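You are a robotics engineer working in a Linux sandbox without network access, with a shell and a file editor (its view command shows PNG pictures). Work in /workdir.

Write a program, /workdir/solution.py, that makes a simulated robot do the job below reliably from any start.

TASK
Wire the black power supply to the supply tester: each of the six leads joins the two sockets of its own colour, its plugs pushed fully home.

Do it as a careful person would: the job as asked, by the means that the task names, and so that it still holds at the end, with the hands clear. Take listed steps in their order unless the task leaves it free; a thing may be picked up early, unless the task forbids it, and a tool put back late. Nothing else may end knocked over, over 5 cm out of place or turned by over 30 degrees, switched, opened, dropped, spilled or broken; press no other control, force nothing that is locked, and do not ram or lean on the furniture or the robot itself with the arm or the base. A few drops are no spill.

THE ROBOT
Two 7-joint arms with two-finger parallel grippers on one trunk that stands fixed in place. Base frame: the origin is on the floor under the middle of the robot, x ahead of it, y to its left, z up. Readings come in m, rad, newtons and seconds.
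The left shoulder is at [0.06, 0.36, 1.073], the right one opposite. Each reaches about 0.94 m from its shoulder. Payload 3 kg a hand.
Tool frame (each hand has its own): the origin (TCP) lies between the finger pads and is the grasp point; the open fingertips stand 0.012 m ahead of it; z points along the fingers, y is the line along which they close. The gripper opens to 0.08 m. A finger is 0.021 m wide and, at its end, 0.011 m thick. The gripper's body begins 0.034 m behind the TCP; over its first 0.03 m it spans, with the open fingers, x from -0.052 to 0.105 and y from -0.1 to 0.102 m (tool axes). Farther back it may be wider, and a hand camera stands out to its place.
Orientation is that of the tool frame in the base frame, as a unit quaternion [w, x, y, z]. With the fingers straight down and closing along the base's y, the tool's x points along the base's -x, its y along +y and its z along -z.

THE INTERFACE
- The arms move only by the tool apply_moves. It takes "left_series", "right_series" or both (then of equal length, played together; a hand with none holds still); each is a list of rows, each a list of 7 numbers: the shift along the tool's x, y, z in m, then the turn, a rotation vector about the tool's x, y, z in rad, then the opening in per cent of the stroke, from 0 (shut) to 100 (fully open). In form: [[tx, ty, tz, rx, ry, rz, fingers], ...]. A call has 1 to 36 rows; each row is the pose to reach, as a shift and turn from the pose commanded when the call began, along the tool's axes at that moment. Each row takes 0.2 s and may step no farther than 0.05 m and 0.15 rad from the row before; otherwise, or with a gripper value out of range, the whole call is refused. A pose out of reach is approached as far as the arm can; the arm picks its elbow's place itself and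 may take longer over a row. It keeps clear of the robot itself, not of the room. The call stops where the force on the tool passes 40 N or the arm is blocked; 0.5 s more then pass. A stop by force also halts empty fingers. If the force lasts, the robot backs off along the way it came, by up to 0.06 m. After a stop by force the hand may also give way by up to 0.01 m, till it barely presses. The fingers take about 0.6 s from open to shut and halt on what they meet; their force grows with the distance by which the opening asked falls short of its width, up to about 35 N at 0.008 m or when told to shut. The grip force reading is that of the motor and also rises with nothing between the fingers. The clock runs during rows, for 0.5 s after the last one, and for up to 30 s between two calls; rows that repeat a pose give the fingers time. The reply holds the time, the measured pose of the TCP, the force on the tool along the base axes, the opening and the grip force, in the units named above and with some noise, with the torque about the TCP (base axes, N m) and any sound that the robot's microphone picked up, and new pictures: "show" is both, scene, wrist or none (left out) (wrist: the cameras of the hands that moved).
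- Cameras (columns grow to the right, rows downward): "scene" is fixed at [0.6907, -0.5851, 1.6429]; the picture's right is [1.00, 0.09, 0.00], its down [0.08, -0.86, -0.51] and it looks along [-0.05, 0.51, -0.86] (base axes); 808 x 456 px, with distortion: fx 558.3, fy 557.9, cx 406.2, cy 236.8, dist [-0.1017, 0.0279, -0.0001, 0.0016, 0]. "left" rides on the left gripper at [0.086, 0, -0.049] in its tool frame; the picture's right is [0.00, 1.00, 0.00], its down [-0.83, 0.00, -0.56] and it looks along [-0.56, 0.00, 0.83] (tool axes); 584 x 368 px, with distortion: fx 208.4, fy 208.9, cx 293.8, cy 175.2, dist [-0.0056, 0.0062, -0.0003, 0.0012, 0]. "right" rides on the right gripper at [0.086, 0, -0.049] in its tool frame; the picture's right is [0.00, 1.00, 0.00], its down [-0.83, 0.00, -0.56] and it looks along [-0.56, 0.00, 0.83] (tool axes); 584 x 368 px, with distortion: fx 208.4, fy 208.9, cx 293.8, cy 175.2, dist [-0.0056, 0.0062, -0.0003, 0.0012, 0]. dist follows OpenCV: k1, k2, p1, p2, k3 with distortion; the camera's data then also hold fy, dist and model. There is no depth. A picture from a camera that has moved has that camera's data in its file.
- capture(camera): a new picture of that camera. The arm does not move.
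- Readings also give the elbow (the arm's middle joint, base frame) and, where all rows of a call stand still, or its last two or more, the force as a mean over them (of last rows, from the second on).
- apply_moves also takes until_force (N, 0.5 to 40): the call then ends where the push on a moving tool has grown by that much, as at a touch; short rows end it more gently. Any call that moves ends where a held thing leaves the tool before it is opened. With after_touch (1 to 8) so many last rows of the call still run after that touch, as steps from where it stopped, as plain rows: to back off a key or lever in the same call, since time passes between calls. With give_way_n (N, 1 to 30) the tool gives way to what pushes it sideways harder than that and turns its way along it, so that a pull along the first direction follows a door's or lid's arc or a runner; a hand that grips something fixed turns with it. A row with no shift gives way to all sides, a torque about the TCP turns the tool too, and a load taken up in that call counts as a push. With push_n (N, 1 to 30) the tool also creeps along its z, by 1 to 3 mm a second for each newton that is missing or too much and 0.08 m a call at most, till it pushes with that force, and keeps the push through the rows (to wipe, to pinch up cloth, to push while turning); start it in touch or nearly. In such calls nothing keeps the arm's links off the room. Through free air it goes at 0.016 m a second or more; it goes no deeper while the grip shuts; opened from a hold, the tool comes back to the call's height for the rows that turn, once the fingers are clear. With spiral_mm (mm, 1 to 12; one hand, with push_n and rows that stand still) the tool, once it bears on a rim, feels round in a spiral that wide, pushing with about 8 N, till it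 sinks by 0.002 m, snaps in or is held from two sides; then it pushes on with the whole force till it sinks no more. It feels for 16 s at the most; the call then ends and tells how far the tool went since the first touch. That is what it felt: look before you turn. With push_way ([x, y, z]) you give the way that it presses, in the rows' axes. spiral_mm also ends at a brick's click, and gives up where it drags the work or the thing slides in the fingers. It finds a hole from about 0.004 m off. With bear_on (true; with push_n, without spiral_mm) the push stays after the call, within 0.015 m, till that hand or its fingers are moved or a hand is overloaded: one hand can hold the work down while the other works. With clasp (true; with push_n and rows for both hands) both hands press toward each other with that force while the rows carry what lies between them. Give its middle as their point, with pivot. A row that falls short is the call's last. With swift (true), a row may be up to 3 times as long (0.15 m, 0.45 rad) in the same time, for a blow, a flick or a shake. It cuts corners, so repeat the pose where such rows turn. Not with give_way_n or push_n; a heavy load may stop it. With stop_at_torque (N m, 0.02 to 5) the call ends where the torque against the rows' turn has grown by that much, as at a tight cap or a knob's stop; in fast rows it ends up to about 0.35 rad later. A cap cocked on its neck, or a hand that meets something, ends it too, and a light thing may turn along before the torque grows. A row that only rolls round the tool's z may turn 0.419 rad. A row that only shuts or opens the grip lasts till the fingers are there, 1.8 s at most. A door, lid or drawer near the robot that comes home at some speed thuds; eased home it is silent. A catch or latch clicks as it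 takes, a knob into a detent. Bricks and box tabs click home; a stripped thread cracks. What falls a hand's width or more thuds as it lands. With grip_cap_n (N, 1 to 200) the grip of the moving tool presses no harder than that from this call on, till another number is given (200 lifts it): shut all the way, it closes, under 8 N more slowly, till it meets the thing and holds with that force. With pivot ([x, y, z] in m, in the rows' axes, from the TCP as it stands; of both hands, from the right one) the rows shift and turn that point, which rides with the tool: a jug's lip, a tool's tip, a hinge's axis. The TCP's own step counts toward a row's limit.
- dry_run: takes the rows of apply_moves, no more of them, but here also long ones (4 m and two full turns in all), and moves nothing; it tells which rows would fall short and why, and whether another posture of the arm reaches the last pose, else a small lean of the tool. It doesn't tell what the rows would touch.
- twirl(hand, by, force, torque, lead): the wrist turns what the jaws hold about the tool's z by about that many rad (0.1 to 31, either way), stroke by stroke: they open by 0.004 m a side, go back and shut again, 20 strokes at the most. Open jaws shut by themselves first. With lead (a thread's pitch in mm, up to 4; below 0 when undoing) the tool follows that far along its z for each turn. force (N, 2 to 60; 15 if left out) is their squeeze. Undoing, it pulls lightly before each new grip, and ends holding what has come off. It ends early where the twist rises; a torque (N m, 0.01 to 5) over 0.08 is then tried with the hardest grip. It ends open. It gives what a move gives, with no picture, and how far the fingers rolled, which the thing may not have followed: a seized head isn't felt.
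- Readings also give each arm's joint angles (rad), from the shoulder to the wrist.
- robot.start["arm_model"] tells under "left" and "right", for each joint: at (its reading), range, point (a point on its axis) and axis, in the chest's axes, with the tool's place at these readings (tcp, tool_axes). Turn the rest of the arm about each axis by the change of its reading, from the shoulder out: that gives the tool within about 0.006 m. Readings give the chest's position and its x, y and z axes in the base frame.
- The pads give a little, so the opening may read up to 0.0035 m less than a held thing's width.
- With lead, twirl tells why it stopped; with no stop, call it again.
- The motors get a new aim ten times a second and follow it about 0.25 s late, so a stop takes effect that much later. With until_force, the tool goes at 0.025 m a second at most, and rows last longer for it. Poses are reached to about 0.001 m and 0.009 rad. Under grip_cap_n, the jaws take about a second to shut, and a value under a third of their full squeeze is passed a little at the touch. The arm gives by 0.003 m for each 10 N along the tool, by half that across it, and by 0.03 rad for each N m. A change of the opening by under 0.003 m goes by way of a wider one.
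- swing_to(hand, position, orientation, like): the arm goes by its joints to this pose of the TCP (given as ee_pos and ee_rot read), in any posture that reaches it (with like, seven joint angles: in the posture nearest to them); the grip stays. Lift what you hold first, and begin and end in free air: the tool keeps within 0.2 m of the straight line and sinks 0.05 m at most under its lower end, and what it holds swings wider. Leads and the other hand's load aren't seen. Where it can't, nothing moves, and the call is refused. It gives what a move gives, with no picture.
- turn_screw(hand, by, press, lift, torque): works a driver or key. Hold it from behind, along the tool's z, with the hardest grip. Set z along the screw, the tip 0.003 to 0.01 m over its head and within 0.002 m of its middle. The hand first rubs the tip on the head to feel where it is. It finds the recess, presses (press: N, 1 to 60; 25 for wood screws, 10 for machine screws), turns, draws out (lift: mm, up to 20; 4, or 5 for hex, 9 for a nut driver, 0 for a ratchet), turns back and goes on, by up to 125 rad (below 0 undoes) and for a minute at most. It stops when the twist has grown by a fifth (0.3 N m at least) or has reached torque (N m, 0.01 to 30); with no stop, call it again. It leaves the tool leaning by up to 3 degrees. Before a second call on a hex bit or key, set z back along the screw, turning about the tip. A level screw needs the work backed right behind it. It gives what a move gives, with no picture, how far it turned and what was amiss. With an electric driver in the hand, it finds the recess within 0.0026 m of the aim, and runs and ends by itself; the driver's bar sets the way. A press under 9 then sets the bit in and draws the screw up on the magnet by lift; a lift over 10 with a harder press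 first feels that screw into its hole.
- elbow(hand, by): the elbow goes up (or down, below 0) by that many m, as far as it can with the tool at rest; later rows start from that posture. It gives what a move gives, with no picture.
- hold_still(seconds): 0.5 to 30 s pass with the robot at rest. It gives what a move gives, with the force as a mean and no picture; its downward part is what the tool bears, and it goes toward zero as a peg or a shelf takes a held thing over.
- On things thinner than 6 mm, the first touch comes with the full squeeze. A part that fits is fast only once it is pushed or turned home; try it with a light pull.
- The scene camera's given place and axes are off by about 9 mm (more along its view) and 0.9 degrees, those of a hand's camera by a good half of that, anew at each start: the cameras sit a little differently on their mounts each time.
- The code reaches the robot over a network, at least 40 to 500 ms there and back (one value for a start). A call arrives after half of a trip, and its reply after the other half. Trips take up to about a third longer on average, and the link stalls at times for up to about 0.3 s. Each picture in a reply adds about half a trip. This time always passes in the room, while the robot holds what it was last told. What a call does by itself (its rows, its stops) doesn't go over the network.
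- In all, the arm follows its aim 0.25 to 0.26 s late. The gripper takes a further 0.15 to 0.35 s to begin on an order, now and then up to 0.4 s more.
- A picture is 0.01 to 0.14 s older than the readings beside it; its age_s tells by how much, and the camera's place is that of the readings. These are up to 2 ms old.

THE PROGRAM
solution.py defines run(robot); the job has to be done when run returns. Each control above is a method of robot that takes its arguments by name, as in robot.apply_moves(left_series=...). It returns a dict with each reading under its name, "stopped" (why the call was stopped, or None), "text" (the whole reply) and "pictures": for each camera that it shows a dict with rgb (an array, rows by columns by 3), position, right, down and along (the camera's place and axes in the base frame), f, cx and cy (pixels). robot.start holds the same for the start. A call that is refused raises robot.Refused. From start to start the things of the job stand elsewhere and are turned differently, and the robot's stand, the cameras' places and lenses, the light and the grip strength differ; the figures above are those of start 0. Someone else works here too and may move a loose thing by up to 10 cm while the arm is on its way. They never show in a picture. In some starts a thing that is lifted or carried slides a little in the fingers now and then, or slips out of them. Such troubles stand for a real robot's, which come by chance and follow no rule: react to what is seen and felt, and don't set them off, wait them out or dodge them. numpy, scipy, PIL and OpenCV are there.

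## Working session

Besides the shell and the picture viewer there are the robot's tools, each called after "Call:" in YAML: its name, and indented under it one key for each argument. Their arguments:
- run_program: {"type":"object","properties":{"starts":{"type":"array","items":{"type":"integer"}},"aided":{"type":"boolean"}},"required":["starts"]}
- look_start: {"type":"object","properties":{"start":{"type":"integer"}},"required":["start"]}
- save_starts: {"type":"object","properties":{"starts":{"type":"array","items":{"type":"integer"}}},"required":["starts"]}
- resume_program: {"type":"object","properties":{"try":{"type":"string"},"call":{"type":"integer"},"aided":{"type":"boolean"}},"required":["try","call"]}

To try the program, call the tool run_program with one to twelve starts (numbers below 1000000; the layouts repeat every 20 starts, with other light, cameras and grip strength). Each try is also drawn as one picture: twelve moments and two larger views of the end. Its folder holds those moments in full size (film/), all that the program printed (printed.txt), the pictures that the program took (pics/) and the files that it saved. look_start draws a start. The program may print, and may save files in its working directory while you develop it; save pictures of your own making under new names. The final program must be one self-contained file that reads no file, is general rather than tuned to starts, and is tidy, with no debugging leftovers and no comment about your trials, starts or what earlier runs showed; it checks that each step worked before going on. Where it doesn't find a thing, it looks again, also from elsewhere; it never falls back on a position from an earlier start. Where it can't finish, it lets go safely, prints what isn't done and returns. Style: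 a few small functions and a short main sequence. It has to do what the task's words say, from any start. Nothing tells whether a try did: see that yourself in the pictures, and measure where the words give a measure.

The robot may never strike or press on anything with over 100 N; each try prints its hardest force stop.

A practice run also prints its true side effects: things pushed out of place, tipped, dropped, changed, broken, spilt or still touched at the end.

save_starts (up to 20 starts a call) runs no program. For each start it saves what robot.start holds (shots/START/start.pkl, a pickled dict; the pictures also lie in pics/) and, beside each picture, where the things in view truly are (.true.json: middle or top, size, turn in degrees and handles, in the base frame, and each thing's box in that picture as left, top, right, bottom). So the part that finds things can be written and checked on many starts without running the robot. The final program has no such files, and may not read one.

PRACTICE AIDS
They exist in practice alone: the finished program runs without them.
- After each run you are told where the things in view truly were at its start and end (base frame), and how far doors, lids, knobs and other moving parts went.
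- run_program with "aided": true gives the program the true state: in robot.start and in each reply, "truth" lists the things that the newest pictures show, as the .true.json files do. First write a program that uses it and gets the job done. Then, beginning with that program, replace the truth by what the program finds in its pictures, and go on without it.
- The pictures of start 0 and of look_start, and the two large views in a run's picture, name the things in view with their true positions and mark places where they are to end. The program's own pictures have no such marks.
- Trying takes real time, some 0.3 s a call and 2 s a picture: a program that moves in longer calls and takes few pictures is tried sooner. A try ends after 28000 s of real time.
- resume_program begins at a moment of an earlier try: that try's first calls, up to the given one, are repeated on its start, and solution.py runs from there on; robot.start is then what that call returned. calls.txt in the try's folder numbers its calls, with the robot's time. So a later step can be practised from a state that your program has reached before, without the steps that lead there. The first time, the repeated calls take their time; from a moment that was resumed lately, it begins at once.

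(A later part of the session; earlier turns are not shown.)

```bash
cd /workdir; cat src/j_plan.py
```

```text
# ---------------------------------------------------------------- choosing the next move

Carry = collections.namedtuple("Carry", "cost end device grip detour shape")
Haul = collections.namedtuple("Haul", "cost end k opening route shape")
TOLL, HOOKED = 0.08, 0.2  # the cost of one more haul, and of pulling at a lead that is caught under another
DETOURS = np.linspace(-0.28, -0.1, 7)[:, None] + 1j * np.linspace(-0.2, 0.32, 14)  # places that a carry may go by
HEADWAY = np.linspace(0, 1, Rod.STEPS + 1)
ARC = ((0, 0), (0.005, 0.05), (0.04, 0.13), (0.1, 0.19), (0.14, 0.225), (0.14, 0.3))  # ahead and up, till a lead hangs from its fold


def carry_ways(bench, nodes, socket, vias):
    """The places and turns that the plug at the head of each row of nodes goes through to a socket, by way of a place."""
    approach = bench.flat(carry(socket, ((-0.1, 0, 0), (NOSE - Rod.LINK, 0, 0))))
    corners = np.c_[nodes[:, 1], vias, np.tile(approach, (len(vias), 1))]
    lengths = np.c_[0 * vias.real, np.cumsum(np.abs(np.diff(corners)) + 0.01, 1)]
    turn = heading_of(bench.local(socket)) - np.angle(nodes[:, 0] - nodes[:, 1])
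    ways = np.array([np.interp(HEADWAY * length[-1], length, row) for length, row in zip(lengths, corners)])
    return ways, turn[:, None] * np.minimum(1, HEADWAY * lengths[:, 3:] / lengths[:, 2:3])


def foresee_carries(lead, end, socket, shapes, vias):
    """The cost of carrying an end's plug from each of the shapes to a socket, and the shape that it leaves."""
    ways, turns = carry_ways(lead.bench, lead.along(end, shapes), socket, vias)
    history = lead.rod.drag(shapes, np.full(len(vias), lead.node(end, 2)), ways, turns, np.full(len(vias), 0.1), let_go=False)
    cost = 0.06 * (np.abs(np.diff(ways)).sum(1) - np.abs(ways[:, -1] - ways[:, 0])) + lead.wear(history, end)
    return cost + sum(lead.hardship(twin, history[-1]) for twin in lead.ends if twin is not end), history[-1]


def carry_options(crew, lead, tried):
    """For each plug that can be picked up where it lies, the best ways to each free socket of its colour."""
    bench, options = lead.bench, []
    free = [end for end in lead.ends if end.plug is not None and not end.covered[:9].any()]
    for end, device in itertools.product(free, bench.missing(lead.colour)):
        grips, socket = plug_grips(lead.scene, lead.colour, end.plug), bench.socket(device, lead.colour)
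        tries = sum(distance(end.plug, other) < 0.022 for other in tried)
        grips = sorted(grips[tries:] + grips[:tries], key=lambda grip: round(grip.cost, 1))
        grips = (grip for grip in grips if crew.plan(carry_route(bench, end.plug, socket, grip.tilt)))
        for grip in itertools.islice(grips, 1):
            vias = DETOURS if len(lead.ends) == 2 else np.array([[bench.flat(carry(socket, (-0.1, 0, 0)))]])
            shapes = np.tile(lead.rod.shape, (vias.size, 1))
            costs, outcomes = averaged(functools.partial(foresee_carries, lead, end, socket), shapes, vias.ravel())
            ways = carry_ways(bench, lead.along(end, shapes), socket, vias.ravel())[0]
            costs += HOOKED * (lead.read(lead.cover_gap, ways).min(1) < 0.012)
            costs = ndimage.gaussian_filter(costs.reshape(vias.shape), 0.5, mode="nearest").ravel()
            costs += grip.cost * 0.87 ** len(tried) + lead.curl(end, device) + 0.1 * tries ** 2
            for n in np.argsort(costs)[:20:3]:
                detour = detour_pose(bench, end.plug, socket, vias.flat[n], grip.tilt)
                options.append(Carry(costs[n], end, device, grip, detour, outcomes[n * len(Rod.GUESSES)]))
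    return sorted(options, key=lambda option: option.cost)


def detour_pose(bench, plug, socket, via, tilt):
    plug, goal = bench.local(plug), bench.flat(carry(socket, (-0.1, 0, 0)))
    done, left = abs(via - complex(*plug[:2, 3])) + 0.01, abs(goal - via) + 0.01
    return bench.frame @ level((via.real, via.imag, CARRY), heading_of(plug) * left / (done + left)) @ lean(tilt)


def find_holds(lead):
    """The pinches on a lead's cable, as (cost, end, point of its trail, tool, opening)."""
    return [(cost, end, k, tool, opening) for end in lead.ends for k in range(7, len(end.trail) - 2) if k <= SHORT or k % 2
            for cost, tool, opening in sorted(itertools.islice(cable_holds(lead.scene, end, k), 6), key=lambda hold: hold[0])[:4]]


class Hauls:
    """A search for where to take a lead by a hold on its cable; stuck names the ends that cannot be picked up."""

    def __init__(self, crew, lead, holds, stuck, tried):
        self.lead, self.holds, self.stuck, self.tried, bench = lead, holds, stuck, tried, lead.bench
        costs, ends, ks, tools, _ = zip(*self.holds)
        self.ks, self.tools = np.array(ks), np.array(tools)
        self.spots, self.reach = bench.flat(self.tools[:, :3, 3]), Reach(crew.arms, self.tools)
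        self.nodes = np.array([lead.node(end, k) for end, k in zip(ends, ks)])
        self.headings = np.array([heading_of(bench.local(tool @ lean(0))) for tool in tools])
        fingers = grid((-0.008, 0.008), (-0.012, 0.012), (FINGER_TIP,))
        self.hands = np.array([carry(bench.local(tool), np.r_[lead.UNDERSIDE, fingers]) - (*bench.local(tool)[:2, 3], tip_height(bench, tool) - 0.004)
                               for tool in tools])
        self.tolls = TOLL + np.array(costs) + sum(0.12 * ramp(np.abs(self.spots - bench.flat(other[:3, 3])), 0.01, 0.04) for other in tried)
        self.plugs = np.array([bench.flat(end.trail[2]) for end in ends])
        self.twins = np.array([lead.along(end, lead.rod.shape)[-2] for end in ends])

    def allowed(self, holds, goals, turns):
        """Which hauls stay over the bench, within the wrist's range and within the tether of a seated end."""
        lead = self.lead
        fine = (lead.scene.inland(goals) > 0.01) & (goals.real < -0.05) & (goals.imag > -0.27) & self.reach.found[holds]
        for socket in lead.bench.seated(lead.colour):
            fine &= np.abs(goals - lead.bench.flat(carry(socket, (-0.06, 0, 0)))) < LEAD - self.ks[holds] * STEP - 0.095
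        return fine & (np.abs(turns) < 2.2) & (np.abs(self.headings[holds] + turns) < 2.0)

    def arrivals(self, holds, goals, turns):
        """The tool's poses at the ends of hauls."""
        tools = self.tools[holds]
        tools[:, :3, :3] = Rotation.from_rotvec(np.outer(turns, (0, 0, 1))).as_matrix() @ tools[:, :3, :3]
        tools[:, :2, 3] = carry(self.lead.bench.frame, np.c_[goals.real, goals.imag, 0 * turns])[:, :2]
        return tools

    def foresee(self, holds, goals, turns):
        """For each haul its own cost, the cost of the plugs' last places, its height and the shape it leaves."""
        lead, spots = self.lead, self.spots[holds, None]
        ways, angles = spots + HEADWAY * (goals[:, None] - spots), HEADWAY * turns[:, None]
        borne = ways + (self.plugs[holds, None] - spots) * np.exp(1j * angles) * (self.ks[holds, None] <= SHORT)
        lifts = np.maximum(0.012, lead.read(lead.fence, np.c_[ways, borne][:, 2:]).max(1) + 0.006)
        nearest = np.abs(borne - self.twins[holds, None]).min(1)
        lifts = np.maximum(lifts, 0.03 * (nearest < np.minimum(0.03, np.abs(borne[:, 0] - self.twins[holds]) - 0.005)))
        history = lead.rod.drag(np.tile(lead.rod.shape, (len(holds), 1)), self.nodes[holds], ways, angles, lifts, let_go=True)
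        before, after = (lead.rod.nodes(history[step]) for step in (Rod.STEPS - 1, -1))
        cost = self.tolls[holds] + 0.04 * np.abs(goals - spots[:, 0]) + 0.01 * turns ** 2 + 0.5 * lifts + lead.wear(history)
        cost += np.abs(after - before).max(1) + 0.2 * ramp(np.abs(history[Rod.STEPS - 1] @ Rod.BENDS.T - lead.rod.rests[0]).max(1), 0.8, 0.3)
        cost += 0.2 * lead.cramped(goals, np.exp(1j * turns), self.hands[holds]) + 0.04 * ramp(lead.read(lead.gap, goals), 0.01, 0.03)
        cost += 3 * HOOKED * (lead.read(lead.cover_gap, ways[:, 1:]).min(1) < 0.008)
        cost += HOOKED * ramp(np.where(self.caught(holds), lead.read(lead.cover_gap, after), 1).min(1), 0.006, 0.02)
        return cost, np.transpose([self.hardship(end, history[-1]) for end in lead.ends]), lifts, history[-1]

    def caught(self, holds):
        """For each hold, the nodes that lie beyond a place where another lead passes over this one."""
        covered = np.zeros(Rod.LINKS + 1, int)
        for end in self.lead.ends:
            covered[self.lead.node(end, np.flatnonzero(end.covered)).astype(int)] = 1
        count, held = np.cumsum(covered), self.nodes[holds, None].astype(int)
        return np.where(Rod.NODES > held, count > count[held], count - covered < count[held])

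    def hardship(self, end, shapes):
        """A plug's hardship, raised wherever it has been tried in vain."""
        lead = self.lead
        nodes = lead.along(end, shapes)
        cost = lead.hardship(end, shapes) + sum(0.03 * ramp(np.abs(nodes[:, 0] - lead.bench.flat(other[:3, 3])), 0.01, 0.03) for other in self.tried)
        moved = np.abs(nodes - lead.along(end, lead.rod.shape))[:, (0, 3)].max(1)
        wanted = min(0.04 + 0.01 * len(self.tried), 0.1)
        return 2 * (cost + 0.15 * (end.first in self.stuck) * ramp(moved, 0.4 * wanted, wanted))

    def search(self):
        """Hauls tried at random, then again and again near the best: rows of hold, x, y and turn."""
        random, found = np.random.default_rng(len(self.tried)), []
        rows = random.uniform((0, -0.3, -0.27, -2.2), (len(self.holds), -0.05, 0.36, 2.2), (6000, 4))
        rows[::2, 1:3] = (self.spots[rows[::2, 0].astype(int), None].view(float) + random.normal(0, 0.06, (3000, 2)))
        rows[::2, 3] *= 0.4
        for count, blur in ((600, 1), (240, 0.7), (200, 0.4), (160, 0)):
            rows = rows[self.allowed(*self.unpack(rows))][:3 * count // 2]
            rows = rows[self.reach.onward(rows[:, 0].astype(int), self.arrivals(*self.unpack(rows)))][:count]
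            costs, hardships = averaged(self.foresee, *self.unpack(rows))[:2]
            found.append((rows, costs + hardships.min(1) + 0.15 * hardships.max(1) * (len(self.lead.ends) - 1)))
            rows, costs = map(np.concatenate, zip(*found))
            best = rows[self.distinct(rows, np.argsort(costs), 45)]
            rows = np.tile(best[:20], (40, 1))
            rows += blur * random.normal(0, (1.5, 0.025, 0.025, 0.3), rows.shape)
            rows[:, 0] = np.clip(rows[:, 0], 0, len(self.holds) - 1)
        return best

    def unpack(self, rows):
        return rows[:, 0].astype(int), rows[:, 1] + 1j * rows[:, 2], rows[:, 3]

    def distinct(self, rows, order, count):
        """The first rows in an order that differ from each other."""
        keys = np.round(np.c_[rows[:, 0].astype(int), rows[:, 1:] / (0.03, 0.03, 0.4)])[order]
        return order[np.sort(np.unique(keys, axis=0, return_index=True)[1])[:count]]

    def options(self):
        """The most promising hauls, each costed with the carry that is to follow it."""
        lead, options = self.lead, []
        hauls, vias = self.unpack(self.search()), np.array([-0.1 - 0.08j, -0.24 - 0.05j, -0.12 + 0.15j, -0.24 + 0.2j])
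        costs, hardships, lifts, shapes = averaged(self.foresee, *hauls)
        outcomes = lead.rod.nodes(shapes).reshape(len(costs), len(Rod.GUESSES), -1)
        costs += np.abs(outcomes - outcomes[:, :1]).max((1, 2))
        for n, end in enumerate(lead.ends if len(lead.ends) == 2 else ()):
            rows = np.tile(shapes, (len(vias), 1)), np.repeat(vias, len(shapes))
            later = [lead.curl(end, device) + foresee_carries(lead, end, lead.bench.socket(device, lead.colour), *rows)[0] for device in DEVICES]
            hardships[:, n] += np.reshape(later, (-1, len(costs), len(Rod.GUESSES))).min(0).mean(1)
        for hold, last, cost, lift, shape in zip(hauls[0], self.arrivals(*hauls), costs + hardships.min(1), lifts, shapes[::len(Rod.GUESSES)]):
            _, end, k, tool, opening = self.holds[hold]
            route = [shift(z=max(0.0, lift - tip_height(lead.bench, point))) @ point for point in (tool, last)]
            options.append(Haul(cost, end, k, opening, [tool, *route, shift(z=0.003 - tip_height(lead.bench, last)) @ last], shape))
        return options


def unhindered(lead, haul):
    """Whether the hand stays clear of everything on a haul."""
    scene, bench, own = lead.scene, lead.bench, lead.scene.own(lead.colour)
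    sweep = path(*haul.route[1:3], 0.02, 0.3) + [shift(z=0.008) @ haul.route[-1]]
    return all(bench.clearance(tool, 0.016) > 0.004 and scene.leeway(tool, ~own, firm=True).min() > FINGER_THICK
               and not scene.crushes(tool, own) for tool in sweep)


def leads_on(crew, lead, haul):
    """Whether an arm could carry a plug to its socket from where a haul leaves it."""
    bench = lead.bench
    for end, device in itertools.product(lead.ends, bench.missing(lead.colour)):
        nose, neck = lead.along(end, haul.shape)[:2]
        plug = bench.frame @ level((nose.real, nose.imag, THICK / 2), np.angle(nose - neck)) @ shift(-NOSE)
        if crew.plan(carry_route(bench, plug, bench.socket(device, lead.colour), 30)):
            return True
    return False


def moves(crew, lead, tried):
    """The carries and hauls that would bring a lead nearer to home, the cheapest first."""
    carries = carry_options(crew, lead, tried)
    toll = TOLL + 0.02 * len(tried)
    yield from (option for option in carries if option.cost < toll + 0.05)
    carries, last_resorts = [option for option in carries if option.cost >= toll + 0.05], []
    holds, stuck = find_holds(lead), {True, False} - {option.end.first for option in carries}
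    search = holds and Hauls(crew, lead, holds, stuck, tried)
    hauls = search.options() if search and search.reach.found.any() else []
    for option in sorted(carries + [haul._replace(cost=haul.cost + toll - TOLL) for haul in hauls], key=lambda option: option.cost):
        if isinstance(option, Carry):
            yield option
        elif unhindered(lead, option):
            if leads_on(crew, lead, option):
                yield option
            else:
                last_resorts.append(option)
    yield from last_resorts



def berth(lead):
    """The pose of a lead's fold, facing its plugs; the clearest such pose nearby; and how crowded that is."""
    nodes = lead.rod.nodes(lead.rod.shape)
    fold = nodes[Rod.LINKS // 2:][:2].mean()
    heading = np.angle(nodes[[1, -2]].mean() - fold)
    berths = grid((-0.3, -0.285), fold.imag + np.linspace(-0.15, 0.15, 31), np.linspace(-0.3, 0.3, 7))
    spots = (berths[:, :2] @ (1, 1j))[:, None] + np.exp(1j * (berths[:, 2:] - heading)) * (nodes - fold)
    costs = (ramp(lead.read(lead.gap, spots), 0.002, 0.04) ** 2 * np.where(Rod.IN_PLUG, 3, 1)).mean(1)
    costs += (lead.read(lead.roofs[2], spots) > 0.03).any(1) + ramp(lead.scene.inland(spots[:, Rod.IN_PLUG]).min(1), 0.02, 0.06)
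    costs += 0.3 * np.abs(berths[:, 1] - fold.imag) + 0.05 * np.abs(berths[:, 2])
    x, y, turn = berths[np.argmin(costs)]
    return lead.bench.frame @ level((fold.real, fold.imag, 0), heading), lead.bench.frame @ level((x, y, 0), turn), costs.min()


def hoists(lead):
    """Hauls that lift a lead by its fold right off the others and lay it down clear of them."""
    start, goal, crowding = berth(lead)
    covered = np.concatenate([lead.node(end, np.flatnonzero(end.covered)) for end in lead.ends])
    for end, k in itertools.product(lead.ends, range(25, 32)):
        burden = 0.6 * ramp(np.abs(covered - lead.node(end, k)), 0, 10).max(initial=0) + 0.03 * (31 - k)
        for cost, tool, opening in itertools.islice(cable_holds(lead.scene, end, k), 4):
            route = [base @ shift(ahead, 0, up) @ between(start, tool) for base, arc in ((start, ARC), (goal, ARC[::-1])) for ahead, up in arc]
            route[-1] = shift(z=0.003 - tip_height(lead.bench, route[-1])) @ route[-1]
            if all(lead.bench.clearance(point, 0.035) > 0.004 for point in route):
                yield Haul(cost + burden + crowding, end, k, opening, route, None)


def partings(scene, middle, hoisted):
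    """The hoists that would part crossed leads round a spot on the bench, the cheapest first."""
    near = [colour for colour in COLOURS if (np.abs(scene.contacts(colour).imag - middle) < 0.18).sum() > 3]
    leads = [Lead(scene, colour) for colour in near]
    crossed = {colour for lead in leads for other in lead.covering for colour in (lead.colour, other)} - {"white"}
    note("CROSSED", near, [(lead.colour, lead.covering, ["".join(".#"[int(c)] for c in end.covered) for end in lead.ends]) for lead in leads])
    options = [move for lead in leads if lead.colour in crossed and hoisted[lead.colour] < 2 for move in hoists(lead)]
    return sorted(options, key=lambda move: move.cost + 0.2 * hoisted[move.end.colour])[:20]
```

```bash
cd /workdir; cat src/k_steps.py
```

```text
# ---------------------------------------------------------------- steps

def survey(crew, middle):
    """Look at the bench from all round a spot on it, and bring what is known up to date."""
    bench = crew.bench
    for y, size in sorted(grid(np.arange(-0.1, 0.21, 0.05), (1, 0.7)), key=lambda tour: abs(tour[0] - middle) - 0.2 * tour[1]):
        poses = [bench.frame @ shift(x, y + size * side, 0.2) @ lean(tilt) for x, side, tilt in TOUR]
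        arm = crew.approach(poses)
        if arm:
            break
    else:
        raise Setback("no arm can look over the bench")
    views = [arm.look(goal) for goal in poses]
    note("SURVEY", middle, y, size, arm.side)
    for view in views[2:4]:
        bench.find_tray(view)
    for device in DEVICES:
        if any(bench.track(view, device) for view in views[1:3]):
            bench.check_seated(views, device)
    crew.scene = Scene(bench, views)
    crew.whereabouts = {colour: crew.scene.whereabouts(colour) for colour in COLOURS}
    return crew.scene


def pinch(arm, tool, opening, tolerance):
    """Lower the fingers to within a tolerance of a grasp and shut them; returns the width."""
    arm.opening = opening
    over = shift(z=0.022) @ tool
    arm.go(raised(over, arm.aim[2, 3]), rest=1)
    arm.go(over, until_force=5)
    arm.settle(over)
    goal = shift(z=-0.022) @ arm.aim
    free = arm.move(goal, stride=0.003, until_force=7)
    short = arm.pose[2, 3] - tool[2, 3]
    note("pinch", opening, free, vector_of(between(tool, arm.pose))[:3], arm.pose[2, 3], arm.reading("ft_force"))
    if short > tolerance:
        raise Setback("the fingers came down on something")
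    if not free:
        arm.go(shift(z=max(0.0, short - 0.002)) @ goal)
    return arm.grip(0)


def release(arm, margin, *way_out):
    arm.grip(float(arm.reading("width")) + 2 * margin)
    arm.move(*way_out)


def let_go(arm, bench):
    """Open the fingers a little, rise off the bench, and open them wide so that no cable stays between them."""
    release(arm, 0.005, shift(z=0.02) @ arm.aim)
    arm.grip(max(arm.opening, 0.035))
    arm.move(raised(arm.aim, bench.height + SAFE))


def lower(arm, tool):
    """Bring what the fingers hold down to a pose of the tool, as far as it goes freely."""
    if not arm.move(tool, until_force=4):
        arm.move(shift(z=tool[2, 3] - arm.aim[2, 3]) @ arm.aim, until_force=4)


def tug(tried):
    """The pull (N) at which to give up moving a lead: little at first, as it may be caught on one that is home."""
    return min(2.4 + 0.2 * len(tried), 4.5)


def haul(crew, move, tried):
    """Move a lead by its cable; tells whether an arm could reach it."""
    bench, (_, end, k, opening, route, _) = crew.bench, move
    arm = crew.approach([raised(route[0], bench.height + CARRY)] + route)
    if not arm:
        return False
    note("HAUL", end.colour, k, move.cost, vector_of(bench.local(route[0] @ lean(0)))[[0, 1, 5]].round(3), "to", vector_of(bench.local(route[-1] @ lean(0)))[[0, 1, 5]].round(3), "lift", tip_height(bench, route[2]))
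    plan_note(move)
    tried.append(pose(end.trail[k]))
    view = arm.look()
    if sample(np.uint8(grown(view.mask(end.colour), 4)), view.project(end.trail[k - 1:k + 2])).sum() < 2:
        raise Setback(f"the {end.colour} cable is no longer where it was")
    width = pinch(arm, route[0], opening, 0.007)
    note("  width", width)
    if not 0.001 < width < 0.0075:
        let_go(arm, bench)
        raise Setback(f"the fingers missed the {end.colour} cable")
    free = arm.move(*route[1:-1], until_force=tug(tried))
    note("  hauled", free, arm.reading("ft_force"), arm.reading("width"))
    lower(arm, route[-1] if free else shift(z=route[-1][2, 3] - arm.aim[2, 3]) @ arm.aim)
    let_go(arm, bench)
    return True


def dodge(arm, tool, grip):
    """Take a plug by its upper half, slide it away from a cable beside it and take it lower down; returns the width."""
    width = pinch(arm, shift(z=0.006) @ tool, grip.opening, 0.004)
    arm.go(arm.aim @ shift(y=grip.dodge), until_force=3)
    arm.grip(width + 0.005)
    arm.move(shift(z=-0.006) @ arm.aim, stride=0.003, until_force=5)
    note("DODGE", width, arm.pose[2, 3] - tool[2, 3])
    return arm.grip(0)


def unsettle(arm, colour, width, side):
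    """Help a badly grasped plug to lie flat: topple one that stands on edge, set aside one that rides on a cable."""
    note("TOPPLE", side, width)
    if width > WIDTH[colour]:
        arm.move(*(shift(z=z) @ arm.aim @ shift(y=y * side) for y, z in ((0, 0.012), (0.022, 0.012), (0.022, 0.002))), until_force=2.5)
    elif -0.002 < width - THICK < 0.0005:
        arm.grip(0.03)
        arm.move(shift(z=0.013) @ arm.aim, shift(z=0.016) @ arm.aim @ shift(y=0.028 * side), until_force=4)


def pick(arm, bench, end, grip, tried):
    """Take hold of a plug from above it; returns the plug's pose in the hand."""
    colour = end.colour
    plugs = [plug for plug, _ in bench.loose_plugs(arm.look(), colour)]
    plug = min(plugs, key=lambda other: distance(other, end.plug), default=None)
    if plug is None or distance(plug, end.plug) > 0.007 or abs(heading_of(between(end.plug, plug))) > 0.25:
        raise Setback(f"the {colour} plug is not where it was")
    tool = plug @ grip_on(grip.tilt) @ grip.aside
    width = dodge(arm, tool, grip) if grip.dodge else pinch(arm, tool, grip.opening, 0.008)
    note("  width", width, WIDTH[colour], bench.flat(arm.reading("elbow")).real)
    if not -0.003 < width - WIDTH[colour] < 0.0005:
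        unsettle(arm, colour, width, (-1) ** len(tried))
        let_go(arm, bench)
        raise Setback(f"the fingers closed to {width:.4f} m on the {colour} plug")
    held = between(arm.pose, plug)
    return shift(held[0, 3], 0, held[2, 3]) @ np.linalg.inv(lean(grip.tilt))


def check_hold(view, colour, held, tolerance):
    """The plug's pose in the hand; the picture overrules the grasp where they differ by over the tolerance."""
    if abs(view.width - WIDTH[colour]) > 0.004:
        raise Setback(f"the {colour} plug slipped out of the fingers")
    plug, share = fit_plug(view, colour, view.tool @ held, (0.003, 0.001, 0.003, 0.01, 0.08, 0.02), reaches=(12, 6, 3, 2))
    change = vector_of(between(view.tool @ held, plug))
    note("hold", share, (change[:3] * 1000).round(1), np.degrees(change[3:]).round(1), truth_error(colour, view.tool @ held))
    if share < 0.25:
        raise Setback(f"the {colour} plug sits askew in the fingers")
    slide = change[:3] * (1, 0, 1) + (0, 0, 0.0015)
    return held @ pose(slide) if share > 0.5 and np.linalg.norm(slide) > tolerance else held


def push(arm, socket, colour, goals, **search):
    """Push along a socket's axis while the tool goes through the goals."""
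    way = socket[:3, 0] @ arm.aim[:3, :3]
    arm.move(*goals, rest=3, push_n=(24 if colour == "white" else 18) + 6 * ("spiral_mm" not in search), push_way=way.tolist(), **search)


def rock(arm, socket, colour, held):
    """Push on a plug that has wedged at a slant while the hand rocks about its front; tells whether it latched."""
    for pitch, yaw, rise in ROCKING:
        front = level((arm.pose @ held)[:3, 3], heading_of(socket))
        push(arm, socket, colour, [shift(z=rise) @ front @ pose(turn=(0, -pitch, yaw)) @ between(front, arm.aim)], stride=0.002)
        note("rocked", arm.heard("snap"), (pitch, yaw, rise), vector_of(between(socket, arm.pose @ held)), arm.reading("ft_force") @ socket[:3, :3])
        if arm.heard("snap"):
            arm.relax()
            return True
    return False


def push_home(arm, socket, colour, held, search):
    """Set the plug before its socket, feel for the opening and push; tells whether it latched."""
    ready = socket @ shift(-NOSE - 0.004) @ np.linalg.inv(held)
    over = pose(-0.004 * socket[:3, 0]) @ ready
    arm.go(raised(over, arm.aim[2, 3]), over, until_force=6)
    arm.go(ready)
    arm.settle(ready)
    note("ready", vector_of(between(socket, arm.pose @ held)), arm.reading("ft_force"))
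    push(arm, socket, colour, [arm.aim], spiral_mm=search)
    note("pushed", arm.heard("snap"), vector_of(between(socket, arm.pose @ held)), arm.reading("ft_force") @ socket[:3, :3])
    return arm.heard("snap") or between(socket, arm.pose @ held)[0, 3] > -0.0078 and rock(arm, socket, colour, held)


def leave(arm, bench, socket):
    release(arm, 0.003, raised(pose(-0.008 * socket[:3, 0]) @ arm.aim, bench.height + SAFE))


def plug_in(arm, bench, device, colour, held):
    """Carry a held plug to its socket, push it home and let go."""
    for tolerance, search in ((0.004, 4), (0.002, 6)):
        sighting = sighting_pose(bench, bench.socket(device, colour))
        view = arm.look(raised(arm.aim, bench.height + CARRY), sighting, until_force=5)
        note("sight", arm.reading("ft_force"), arm.reading("width"))
        held = check_hold(view, colour, held, tolerance)
        if not bench.track(view, device):
            raise Setback(f"the {device}'s sockets cannot be made out")
        socket = bench.socket(device, colour)
        if push_home(arm, socket, colour, held, search):
            bench.panels[device] = bench.panels[device] @ shift(between(socket, arm.pose @ held)[0, 3])
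            bench.filled.add((device, colour))
            return leave(arm, bench, socket)
        arm.go(pose(-0.025 * socket[:3, 0]) @ arm.aim, stride=0.013)
    raise Setback(f"the {colour} plug does not latch in the {device}")


@contextlib.contextmanager
def holding(arm, bench, colour, held, refuge):
    """If anything goes wrong meanwhile, lay the plug in the hand down at a refuge on the bench."""
    try:
        yield
    except TROUBLE:
        tool = shift(z=0.001) @ refuge @ np.linalg.inv(held)
        if arm.reading("width") > WIDTH[colour] - 0.004:
            arm.move(*(raised(point, bench.height + CARRY) for point in (arm.aim, tool)), until_force=6)
            lower(arm, tool)
        let_go(arm, bench)
        raise


def connect(crew, move, tried):
    """Pick up a plug and plug it in; tells whether an arm could reach it."""
    bench, (_, end, device, grip, detour, _) = crew.bench, move
    arm = crew.approach(carry_route(bench, end.plug, bench.socket(device, end.colour), grip.tilt, [detour]))
    if not arm:
        return False
    note("PICK", end.colour, device, move.cost, vector_of(bench.local(end.plug))[[0, 1, 5]].round(3), grip.tilt, grip.cost, "via", bench.local(detour)[:2, 3].round(3))
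    plan_note(move)
    tried.append(end.plug)
    held = pick(arm, bench, end, grip, tried)
    with holding(arm, bench, end.colour, held, end.plug):
        arm.go(raised(arm.aim, bench.height + CARRY), detour, until_force=tug(tried) + 0.5)
        plug_in(arm, bench, device, end.colour, held)
    return True


def straighten(crew, device, colour, skew, draw):
    """Rock a cocked plug home, or draw it out and plug it in anew; tells whether a hand could get at it."""
    bench, socket = crew.bench, crew.bench.socket(device, colour)
    plug = socket @ shift(-0.002, np.clip(skew / 2, -0.005, 0.005))
    grips = [grip for grip in plug_grips(crew.scene, colour, plug) if grip.cost < 1 and not grip.dodge]
    grip = min(grips, key=lambda grip: grip.cost, default=None)
    arm = grip and crew.approach(carry_route(bench, plug, socket, grip.tilt))
    note("RESEAT", device, colour, skew, draw, bool(grip), bool(arm))
    if not arm:
        return False
    held = np.linalg.inv(grip_on(grip.tilt))
    width = pinch(arm, plug @ grip_on(grip.tilt) @ grip.aside, grip.opening, 0.004)
    arm.go(pose(-between(socket, arm.pose @ held)[1, 3] * socket[:3, 1]) @ arm.aim)
    if draw:
        arm.move(pose(-0.014 * socket[:3, 0]) @ arm.aim, stride=0.004, rest=1)
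    note("  RESEAT", width, arm.heard("pop"), arm.reading("ft_force"), vector_of(between(socket, arm.pose @ held)))
    if arm.heard("pop"):
        bench.filled.remove((device, colour))
        with holding(arm, bench, colour, held, shift(z=bench.height + THICK / 2 - socket[2, 3]) @ socket @ shift(-0.07)):
            arm.go(pose(-0.012 * socket[:3, 0]) @ arm.aim)
            plug_in(arm, bench, device, colour, held)
    else:
        turns = np.sign(skew) * np.array([0, 0.07, -0.04, 0.07, 0])
        push(arm, socket, colour, [socket @ level((0, 0, 0), turn) @ between(socket, arm.aim) for turn in turns], stride=0.002)
        note("  RESEAT pushed", arm.reading("ft_force"), vector_of(between(socket, arm.pose @ held)))
        arm.relax()
        leave(arm, bench, socket)
    return True


def inspect(crew, repairs):
    """Look along both panels and set right the plugs that a tug at their leads has cocked."""
    for middle in (0.2, -0.03):
        for _ in range(5):
            try:
                scene = survey(crew, middle)
                skews = {place: scene.skew(*place) for place in sorted(crew.bench.filled) if repairs[place] < 3}
                note("SKEWS", {place[0][0] + place[1][0]: round(float(skew) * 1000, 1) for place, skew in skews.items()})
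                for place in (place for place in skews if abs(skews[place]) > 0.004):
                    repairs[place] += 1
                    if straighten(crew, *place, skews[place], repairs[place] > 1):
                        break
                else:
                    break
            except TROUBLE as setback:
                recover(crew, setback)


def recover(crew, setback):
    note("SETBACK", setback, "" if isinstance(setback, Setback) else _tb.format_exc()[-500:])
    print(f"Trying again: {setback}.")
    crew.withdraw()


def spread(crew):
    """Part the leads that lie across each other, while no lead hangs over the bench yet."""
    hoisted = collections.Counter()
    for middle in (-0.08, 0.17):
        for k in range(4):
            try:
                for move in partings(survey(crew, middle + 0.03 * np.sin(2 * k)), middle, hoisted):
                    if haul(crew, move, []):
                        hoisted[move.end.colour] += 1
                        break
                else:
                    break
            except TROUBLE as setback:
                recover(crew, setback)


def advance(crew, colour, tried, setbacks):
    """Look at a lead; plug in one of its ends, or else bring it to where one can be picked up."""
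    for _ in range(2):
        middle = crew.whereabouts.get(colour, 0.25)
        scene = survey(crew, 0.6 * middle + 0.08 * np.sin(2 * setbacks))
        if abs(crew.whereabouts[colour] - middle) < 0.12:
            break
    lead = Lead(scene, colour)
    note("ENDS", colour, [(end.first, end.plug is not None, seen_from(crew.bench.frame, end.trail[0])[:2].round(3).tolist(), "".join(".#"[int(c)] for c in end.covered)) for end in lead.ends])
    for move in moves(crew, lead, tried):
        if move.cost > 0.9 + 0.4 * setbacks:
            raise Setback(f"no good way shows to get at the {colour} lead")
        if (connect if isinstance(move, Carry) else haul)(crew, move, tried):
            crew.whereabouts[colour] = np.median(lead.rod.nodes(move.shape).imag)
            return
    raise Setback(f"no arm can get at the {colour} lead")


def wire(crew, colours, attempts, tried):
    """Work on leads in their order until they are in; one that takes many attempts has to wait for the others."""
    setbacks = 0
    while setbacks < 16 and (waiting := [colour for colour in colours if crew.bench.missing(colour) and attempts[colour] < 30]):
        colour = min(waiting, key=lambda colour: (colour in UPPER, attempts[colour] // 12))
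        attempts[colour] += 1
        try:
            advance(crew, colour, tried[colour], setbacks)
            setbacks = 0
        except TROUBLE as setback:
            recover(crew, setback)
            setbacks += 1


def run(robot):
    try:
        crew = Crew(robot)
    except Setback as setback:
        return print(f"Nothing is wired: {setback}.")
    attempts, repairs, tried = collections.Counter(), collections.Counter(), collections.defaultdict(list)
    spread(crew)
    for colours in (LOWER, COLOURS, COLOURS, COLOURS):
        if any(crew.bench.missing(colour) for colour in colours):
            wire(crew, colours, attempts, tried)
            inspect(crew, repairs)
    crew.withdraw()
    note("DONE", len(crew.bench.filled), [(colour, crew.bench.missing(colour)) for colour in COLOURS if crew.bench.missing(colour)])
    for colour in COLOURS:
        for device in crew.bench.missing(colour):
            print(f"Not done: the {colour} lead is not plugged into the {device}.")
```

```bash
cd /workdir; cat src/h_lead.py src/i_grasp.py; cat dev/t62.py dev/x_spread.py dev/hook.py dev/mk
```

```text
# ---------------------------------------------------------------- how a lead moves

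class Rod:
    """A lead as a springy chain of links that rubs on the bench; of a lead with one end home, that end is the last.

    A shape is the first node's x and y followed by the links' headings; all methods take rows of shapes.
    """

    LINKS, STEPS = 31, 24
    LINK, NODES = LEAD / LINKS, np.arange(LINKS + 1)
    BENDS = np.diff(np.eye(LINKS + 2)[2:], axis=0)
    MOVED = np.r_[0, 0, NODES[1:]]  # the first node that each entry of a shape moves
    IN_PLUG, FROM_MIDDLE = np.minimum(NODES, LINKS - NODES) < 3, np.abs(NODES[1:-1] - LINKS / 2)
    STIFFNESS = np.where(IN_PLUG[1:-1], 30, np.where(FROM_MIDDLE < 3, 0.7, 1.0))
    KINK = np.exp(-(FROM_MIDDLE / 2.5) ** 4) * np.pi / np.exp(-(FROM_MIDDLE / 2.5) ** 4).sum()  # it was folded in two
    GUESSES = np.array([(1.0, 0.55), (0.5, 0.3), (2.0, 0.7)])  # friction and the share of its bends that it keeps

    def __init__(self, trails, cloud, tethered, weight):
        """Fit the chain to the trails from both ends and to a cloud of places."""
        targets, trust = np.zeros(self.LINKS + 1, complex), np.zeros(self.LINKS + 1)
        for count, sure in ((self.LINKS, 50), (16, 1000), (4, 1e5)):
            for order, trail in zip((self.NODES, self.NODES[::-1]), trails):
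                real = np.flatnonzero(np.diff(trail)[::2][:count])
                targets[order[real]], trust[order[real]] = trail[2 * real], sure
        known = np.flatnonzero(trust)
        line = np.interp(self.NODES, known, targets[known])
        moves = np.flatnonzero(np.diff(line))
        shape = np.r_[line[0].real, line[0].imag, np.interp(self.NODES[:-1], moves, np.unwrap(np.angle(np.diff(line)[moves])))][None]
        self.sense = np.sign(shape[0, -1] - shape[0, 2])
        kink = self.KINK * self.sense
        for k in range(24):
            places = self.nodes(shape)
            claims = np.exp(-(np.abs(cloud[:, None] - places) / 0.012) ** 2)
            claims *= 300 * (k > 5) / (claims.sum(1, keepdims=True) + 1e-4)
            pulls = trust + claims.sum(0) + 1e-3
            shape = self.flex(shape, (trust * targets + cloud @ claims) / pulls - places, pulls[None], kink)
        self.shape, self.rests = shape[0], kink + self.GUESSES[:, 1:] * (self.BENDS @ shape[0] - kink)
        self.from_seat = np.where(tethered, self.NODES[::-1], 99)
        self.friction = weight * np.where(self.IN_PLUG, 4, 1) * ramp(self.from_seat, 19, 0) ** 4

    def nodes(self, shapes):
        steps = np.concatenate([shapes[..., :1] + 1j * shapes[..., 1:2], self.LINK * np.exp(1j * shapes[..., 2:])], -1)
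        return np.cumsum(steps, -1)

    def flex(self, shapes, stretches, pulls, rest):
        """One Newton step toward the balance of the chain's bends and of springs that pull at its nodes."""
        levers = np.concatenate([np.tile([1, 1j], (len(shapes), 1)), 1j * self.LINK * np.exp(1j * shapes[:, 2:])], 1)
        springs, forces = (np.cumsum(part[:, ::-1], 1)[:, ::-1] for part in (pulls, pulls * stretches))
        curvature = (levers[:, :, None] * levers.conj()[:, None]).real * springs[:, np.maximum.outer(self.MOVED, self.MOVED)]
        slope = (levers.conj() * forces[:, self.MOVED]).real - (shapes @ self.BENDS.T - rest) * self.STIFFNESS @ self.BENDS
        steps = np.linalg.solve(curvature + self.BENDS.T * self.STIFFNESS @ self.BENDS, slope[..., None])[..., 0]
        return shapes + steps / np.maximum(1, np.abs(steps[:, 2:]).max(1, keepdims=True) / 0.4)

    def drag(self, shapes, holds, ways, turns, lifts, let_go):
        """Shapes step by step while a hold, lifted, goes along a way of places and turns through the angles.

        The rows take the guesses at the lead's make in turn.
        """
        start = places = self.nodes(shapes)
        apart, guess = np.abs(self.NODES - holds[:, None]), np.arange(len(shapes)) % len(self.GUESSES)
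        lying = self.friction * self.GUESSES[guess, :1]
        friction = lying * ramp(apart, 6 * (lifts[:, None] / 0.02) ** 0.6, 0) ** 4
        pins, speeds, history = apart <= 1, 0.003, []
        for way, turn in zip(*(np.c_[part, part[:, [-1] * 3]].T for part in (ways[:, 1:], turns[:, 1:]))):
            if len(history) == self.STEPS:
                pins, friction = pins & (not let_go), lying * (1 if let_go else ramp(apart, 19, 0) ** 4)
            targets = np.where(pins, way[:, None] + (start - ways[:, :1]) * np.exp(1j * turn[:, None]), places)
            pulls = np.where(pins | (self.from_seat < 3), 1e6, friction / (speeds + 0.0025) + 0.01)
            shapes = self.flex(shapes, np.where(self.from_seat < 3, start, targets) - places, pulls, self.rests[guess])
            before, places = places, self.nodes(shapes)
            speeds = np.abs(places - before)
            history.append(shapes)
        return np.array(history)


def averaged(foresee, *columns):
    """The mean outcomes of each row of arguments over all guesses at a lead's make, and the shapes for each guess."""
    count = len(Rod.GUESSES)
    *outcomes, shapes = foresee(*(np.repeat(column, count, 0) for column in columns))
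    return *(outcome.reshape(-1, count, *outcome.shape[1:]).mean(1) for outcome in outcomes), shapes


End = collections.namedtuple("End", "colour first plug trail covered")  # plug is None unless it is seen lying flat


class Lead:
    """One lead among the others: its loose ends, a model of it, and what each of its shapes would cost to handle."""

    UNDERSIDE = np.concatenate([grid(np.linspace(*box[0], rows), np.linspace(*box[1], columns), box[2][1:])
                                for box, rows, columns in zip(HAND, (4, 2, 1), (11, 3, 3))])
    APART = Rod.NODES[:, None] > Rod.NODES + 6  # pairs of nodes that only meet where the lead crosses itself

    def __init__(self, scene, colour):
        self.scene, self.bench, self.colour = scene, scene.bench, colour
        loose, seated = scene.loose_ends(colour), [scene.trace(colour, socket) for socket in self.bench.seated(colour)]
        trails = [self.bench.flat(trail) for trail in [trail for _, trail in loose] + seated]
        self.rod = Rod(trails, np.unique(scene.places[scene.own(colour)].round(4)), bool(seated), 0.03 if colour == "white" else 0.14)
        line = scene.drape(colour, np.interp(np.arange(0, Rod.LINKS + 0.1, 0.5), Rod.NODES, self.rod.nodes(self.rod.shape)))
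        trails = [line[:50]] if seated else [line[:34], line[:-35:-1]]
        covers = [scene.covers(colour, trail) for trail in trails]
        self.ends = [End(colour, first, plug, trail, np.any(list(cover.values()), 0))
                     for first, (plug, _), trail, cover in zip((True, False), loose, trails, covers)]
        self.covering = {other for cover in covers for other in cover if cover[other].any()}
        self.chart(seated)

    def chart(self, seated):
        """Maps of the other leads, of the loose ones, of those over this one, and of all that a hand must not press."""
        scene, others = self.scene, ~self.scene.own(self.colour)
        over = np.isin(scene.colours, [COLOURS.index(colour) for colour in self.covering])
        loose = others & np.isin(scene.colours, [k for k, colour in enumerate(COLOURS) if self.bench.missing(colour)])
        self.gap, self.loose_gap, self.cover_gap = (scene.gaps(scene.relief(chosen) >= 0) for chosen in (others, loose, over))
        self.fence = cv2.dilate(scene.relief(others & ~over), np.ones((11, 11)))
        for trail in seated:
            others = others | (cKDTree(trail[:14]).query(scene.points, distance_upper_bound=0.008)[0] < 1)
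        self.walls = np.full(scene.SHAPE, -1, np.float32)
        for foot, size in sorted(self.bench.boxes(), key=lambda box: box[1][2]):
            corners = self.bench.flat(carry(foot, grid((-0.5, 0.5), (-0.5, 0.5), (0,)) * size))
            paint(self.walls, [np.transpose(scene.cells(corners)[::-1])], size[2])
        roof = np.maximum(self.walls, scene.relief(others, scene.give))
        self.roofs = [cv2.dilate(roof, cv2.getStructuringElement(cv2.MORPH_ELLIPSE, (size, size))) for size in (9, 17, 27)]

    def read(self, chart, places):
        return chart[self.scene.cells(places)]

    def node(self, end, k):
        """Where along the rod the k-th point of an end's trail is."""
        return k / 2 if end.first else Rod.LINKS - k / 2

    def along(self, end, shapes):
        """The rod's nodes counted from an end."""
        return self.rod.nodes(shapes)[..., ::1 if end.first else -1]

    def curl(self, end, device):
        """The cost of the curl that is left if the lead's left leg goes to the right: low down, it traps other leads."""
        crossed = len(self.ends) == 2 and (device == "supply") != (end.first == (self.rod.sense > 0))
        return crossed * (0.13 if self.colour in LOWER else 0.03)

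    def cramped(self, places, turns, points):
        """From 0 to 1, how near the points of a hand, turned and set at places, come to what cannot give way."""
        spots = places[:, None] + turns[:, None] * (points[..., :2] @ (1, 1j))
        return np.mean([(self.read(roof, spots) > points[..., 2]).any(1) for roof in self.roofs], 0)

    def hardship(self, end, shapes):
        """What it would cost to pick up an end's plug from each of the shapes."""
        nodes, half = self.along(end, shapes), WIDTH[self.colour] / 2
        way = (nodes[:, 0] - nodes[:, 1]) / Rod.LINK
        front = nodes[:, 0] - NOSE * way
        fingers = np.concatenate([grid((-0.006, 0.006), (-side, side), (z,)) for side, z in ((half + 0.012, 0.012), (half + 0.024, -0.024))])
        cost = 0.3 * self.cramped(front, way, carry(shift(z=THICK / 2 + 0.002) @ grip_on(30), np.r_[self.UNDERSIDE, fingers]))
        sides = (front - 0.0165 * way)[:, None] + np.array([1j, -1j]) * (half + 0.009) * way[:, None]
        cost += 0.06 * ramp(self.read(self.gap, sides).min(1), 0.006, 0.028)
        cost += 0.15 * ramp(self.read(self.gap, nodes[:, :5]).min(1), 0.002, 0.022)
        own = np.abs(sides[:, :, None] - nodes[:, None, 6:]).min(1)
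        cost += 0.04 * ramp(own.min(1), 0.006, 0.02) + 0.14 * ramp(own[:, -3:].min(1) - half, 0.006, 0.026)
        cost += 0.15 * ramp(np.abs(nodes[:, :, None] - nodes[:, None])[:, self.APART].min(1), 0.008, 0.02)
        cost += 0.3 * ramp(self.scene.inland(nodes[:, :3]).min(1) - half, -0.01, 0.04) ** 2 + 0.3 * ramp(front.real, 0.0, -0.06)
        cost += 0.25 * ramp(np.abs(self.rod.sense * (shapes[:, -1] - shapes[:, 2]) - 2.4), 2.8, 1.6)  # twisted plugs roll over
        turn = np.angle(way)
        return cost + 0.015 * turn ** 2 + 0.2 * ramp(np.abs(turn - 0.1), 2.3, 1.6)

    def wear(self, history, carried=None):
        """The cost of what a lead goes through: plugs near the edge or rubbing on cables, cable off the bench or against a case."""
        nodes = self.rod.nodes(history[3::4])
        inland = self.scene.inland(nodes).min(2)
        cost = 0.1 * ramp(inland[-1], -0.06, 0.005) + 0.25 * ramp(inland.min(0), -0.1, -0.02)
        cost += 0.02 * (self.read(self.walls, nodes[-1, :, 4:-4]) > 0).sum(1)
        for plug in (self.along(end, history)[..., 1] for end in self.ends if end is not carried):
            inland = self.scene.inland(plug)
            cost += 0.6 * ramp(inland.min(0), np.minimum(inland[0], 0.01) - 0.025, np.minimum(inland[0], 0.06)) ** 2
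            rubbing = 0.15 * (self.read(self.gap, plug[1:]) < 0.012) + 0.5 * (self.read(self.loose_gap, plug[1:]) < 0.012)
            cost += (np.abs(np.diff(plug, axis=0)) * (0.04 + rubbing)).sum(0)
        return cost


# ---------------------------------------------------------------- grasps

Grip = collections.namedtuple("Grip", "cost tilt aside opening dodge")  # dodge: how far to slide the plug aside first


def grip_on(tilt):
    """The tool in the frame of the plug that it holds."""
    return shift(-0.0165, 0, 0.008) @ lean(tilt)


def sighting_pose(bench, socket):
    """Where the camera sees both a socket and the plug in the hand."""
    return raised(socket @ shift(-0.12) @ lean(32), bench.height + CARRY)


def carry_route(bench, plug, socket, tilt, detour=()):
    """The poses that the tool goes through from above a plug to its socket."""
    tool = plug @ grip_on(tilt)
    above = raised(tool, bench.height + CARRY)
    return [above, tool, above, *detour, sighting_pose(bench, socket), socket @ grip_on(tilt)]


def straddle(leeway, width, most):
    """The sideways shift and the opening that put each finger midway between a thing and its neighbour."""
    play = np.clip((leeway - width / 2 - FINGER_ROOM) / 2, 0.002, most)
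    return shift(y=(play[0] - play[1]) / 2), width + play.sum()


def plug_grips(scene, colour, plug):
    """The ways to take a plug where it is; a finger may land on a cable, and at a cost the hand may press a stiff one."""
    half, grips = WIDTH[colour] / 2, []
    x, y, _ = seen_from(plug, scene.points).T
    wanted = scene.own(colour) & (np.abs(y) < half + 0.006) & (-0.07 < x) & (x < NOSE + 0.005)
    for tilt in (30, 35, 40):
        tool = plug @ grip_on(tilt)
        leeway = scene.leeway(tool, ~wanted, knee=0)
        aside, opening = straddle(leeway, 2 * half, 0.006)
        tips, knees = (scene.leeway(tool, ~wanted, True, knee).min() - half - FINGER_ROOM for knee in (0, KNEE))
        note("  grips", tilt, leeway - half, tips, knees, scene.crushes(tool, wanted), scene.bench.clearance(tool @ aside, opening))
        dodge = 0.012 * np.sign(leeway[0] - leeway[1]) * (leeway.min() < half + 0.005)
        roomy = leeway.min() > half + 0.005 or leeway.max() > half + FINGER_ROOM + 0.012
        if roomy and tips > 0 and scene.bench.clearance(tool @ aside, opening) > 0.002:
            cost = 0.5 * ramp(knees, -0.008, -0.001) + 0.15 * bool(dodge) + 1.2 * scene.crushes(tool, wanted)
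            grips.append(Grip(cost, tilt, aside, opening, dodge))
    return grips


def pinch_on(bench, spot, tilt):
    """The tool with a spot of cable between its fingertips, as deep as the bench allows."""
    tool = spot @ lean(tilt) @ shift(0.0002 * tilt, 0, -0.004)
    return shift(z=max(0.0, 0.0004 - tip_height(bench, tool))) @ tool


def tip_height(bench, tool):
    return carry(tool, (-FINGER_HALF, 0, FINGER_TIP))[2] - bench.height


def cable_holds(scene, end, k):
    """Ways to pinch a cable at its k-th point, as (cost, tool, opening), the most natural first."""
    bench, way = scene.bench, end.trail[k - 2] - end.trail[k + 2]
    wanted = scene.own(end.colour) & (cKDTree(end.trail[k - 3:k + 5]).query(scene.points, distance_upper_bound=0.007)[0] < 1)
    if np.linalg.norm(way[:2]) < 2.5 * STEP or wanted.sum() < 10:
        return
    for turn, tilt, flip in itertools.product((0, -25, 25), (12, 24, 0, 36), (0, 180)):
        tool = pinch_on(bench, level(end.trail[k], np.arctan2(way[1], way[0]) + np.radians(flip + turn)), tilt)
        askew, width = abs(heading_of(bench.local(tool))), CABLE[end.colour] + 0.0003 * abs(turn)
        leeway = scene.leeway(tool, ~wanted) if askew < 2.0 else np.zeros(2)
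        aside, opening = straddle(leeway, width, 0.008)
        spare = leeway.min() - width / 2 - FINGER_ROOM
        aloft = (end.trail[k, 2] > bench.height + 0.006 and leeway.min() > width / 2 + 0.004
                 and scene.leeway(tool, ~wanted, firm=True).min() > width / 2 + FINGER_ROOM)
        if (spare > 0.001 or aloft) and bench.clearance(tool @ aside, opening) > 0.003 and not scene.crushes(tool, wanted):
            yield 0.0006 * abs(turn) + 0.01 * askew + 4 * max(0.0, 0.01 - spare), tool @ aside, opening


from lib import *
import lib
lib.note=lambda *a: print(*a) if a[0]=='CROSSED' else None
for a in sys.argv[1:]:
    run,k,mid=a.split(':'); crew,sc=load_scene(run,int(k)); t=time.time(); sc.contacts=lambda c,f=sc.contacts: f(c)[:0] if sc.bench.seated(c) or sc.bench.filled and c=="red" else f(c)
    opts=partings(sc,float(mid),collections.Counter()); print(a,len(opts),round(time.time()-t,1))
    for m in opts[:3]:
        P=crew.plan([raised(m.route[0],sc.bench.height+CARRY)]+m.route)
        print('  ',m.end.colour,m.k,round(m.cost,2),vector_of(sc.bench.local(m.route[0]@lean(0)))[[0,1,5]].round(3),vector_of(sc.bench.local(m.route[-1]@lean(0)))[[0,1,5]].round(3),P and P[0].side)

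def run(robot):
    crew = Crew(robot)
    spread(crew)
    survey(crew, 0.05)
    crew.withdraw()
    note('DONE', 0)

# ================================================================ DEV HOOKS
import pickle as _pickle, time as _time, traceback as _tb
LOG = []
LIMIT_T, LIMIT_S = 3000, 20
NOW = {}
_View_init = View.__init__
def _init(self, picture, mount=np.zeros(6), tool=None, width=0.08):
    _View_init(self, picture, mount, tool, width)
    self.index = len(LOG)
    LOG.append(dict(pic=picture, mount=mount, tool=tool, width=width, truth=NOW.get('truth'), tag='>'.join(f.name for f in _tb.extract_stack()[-5:-1]), time=NOW.get('time'), call=NOW.get('n')))
View.__init__ = _init
np.set_printoptions(suppress=True, linewidth=200)
NOTES = []
print = lambda *a: None
def note(*a):
    NOTES.append(' '.join(map(str, ['[%s %.0f v%d]' % (NOW.get('n'), NOW.get('time', 0), len(LOG) - 1), *[np.round(x, 4) if isinstance(x, (np.ndarray, float, np.floating)) else x for x in a]])))
def truth_error(colour, plug):
    T = [t for t in NOW.get('truth') or [] if t['name'] == colour + ' plug']
    if not T: return ''
    t = min(T, key=lambda t: np.linalg.norm(t['centre'] - plug[:3, 3]))
    e = vector_of(between(level(t['centre'], np.radians(t['yaw'] + 90)) @ shift(0.0125), plug))
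    return 'err %s %.0f tilt %s' % ((e[:3] * 1000).round(1), np.degrees(e[5]), t['tilt'])
class Spy:
    def __init__(self, robot):
        self.r, self.start, self.Refused = robot, robot.start, robot.Refused
        NOW.update(n=0, time=robot.start['time'], truth=robot.start.get('truth'))
    def __getattr__(self, name):
        def call(**kw):
            r = getattr(self.r, name)(**kw)
            NOW['n'] += 1
            if NOW['time'] > LIMIT_T or sum('SETBACK' in l for l in NOTES) > LIMIT_S: raise RuntimeError('dev limit')
            NOW['time'] = r.get('time', NOW['time'])
            if r.get('truth'): NOW['truth'] = r['truth']
            if name != 'dry_run' and (r.get('stopped') or r.get('heard')):
                note('  ', name, r.get('heard'), str(r.get('stopped'))[:110], [l[:80] for l in r['text'].split('\n') if 'first touch' in l])
            return r
        return call
SCENES = []
_Scene_init = Scene.__init__
def _sinit(self, bench, views):
    _Scene_init(self, bench, views)
    SCENES.append(dict(views=[v.index for v in views], panels=dict(bench.panels), filled=set(bench.filled), tray=list(bench.tray), mat=np.packbits(bench.mat)))
    note('SCENE', len(SCENES) - 1, len(self.points))
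Scene.__init__ = _sinit
_run = run
def run(robot):
    t = _time.process_time()
    try:
        _run(Spy(robot))
    except Exception:
        note('CRASH', _tb.format_exc()[-600:] if 'dev limit' not in _tb.format_exc() else 'limit')
    finally:
        note('cpu', _time.process_time() - t)
        open('notes.txt', 'w').write('\n'.join(NOTES) + '\n')
        for e in LOG:
            e['pic'] = dict(e['pic'], rgb=cv2.imencode('.png', e['pic']['rgb'])[1])
        for k in range(0, len(LOG), 60):
            _pickle.dump(LOG[k:k + 60], open('log%02d.pkl' % (k // 60), 'wb'))
        _pickle.dump(SCENES, open('scenes.pkl', 'wb'))
def plan_note(move):
    SCENES[-1]['move'] = dict({k: tuple(v) if isinstance(v, tuple) else v for k, v in move._asdict().items()}, kind=type(move).__name__)
#!/bin/bash
cd /workdir; cat src/[a-z]_*.py "$@" dev/hook.py > solution.py
```

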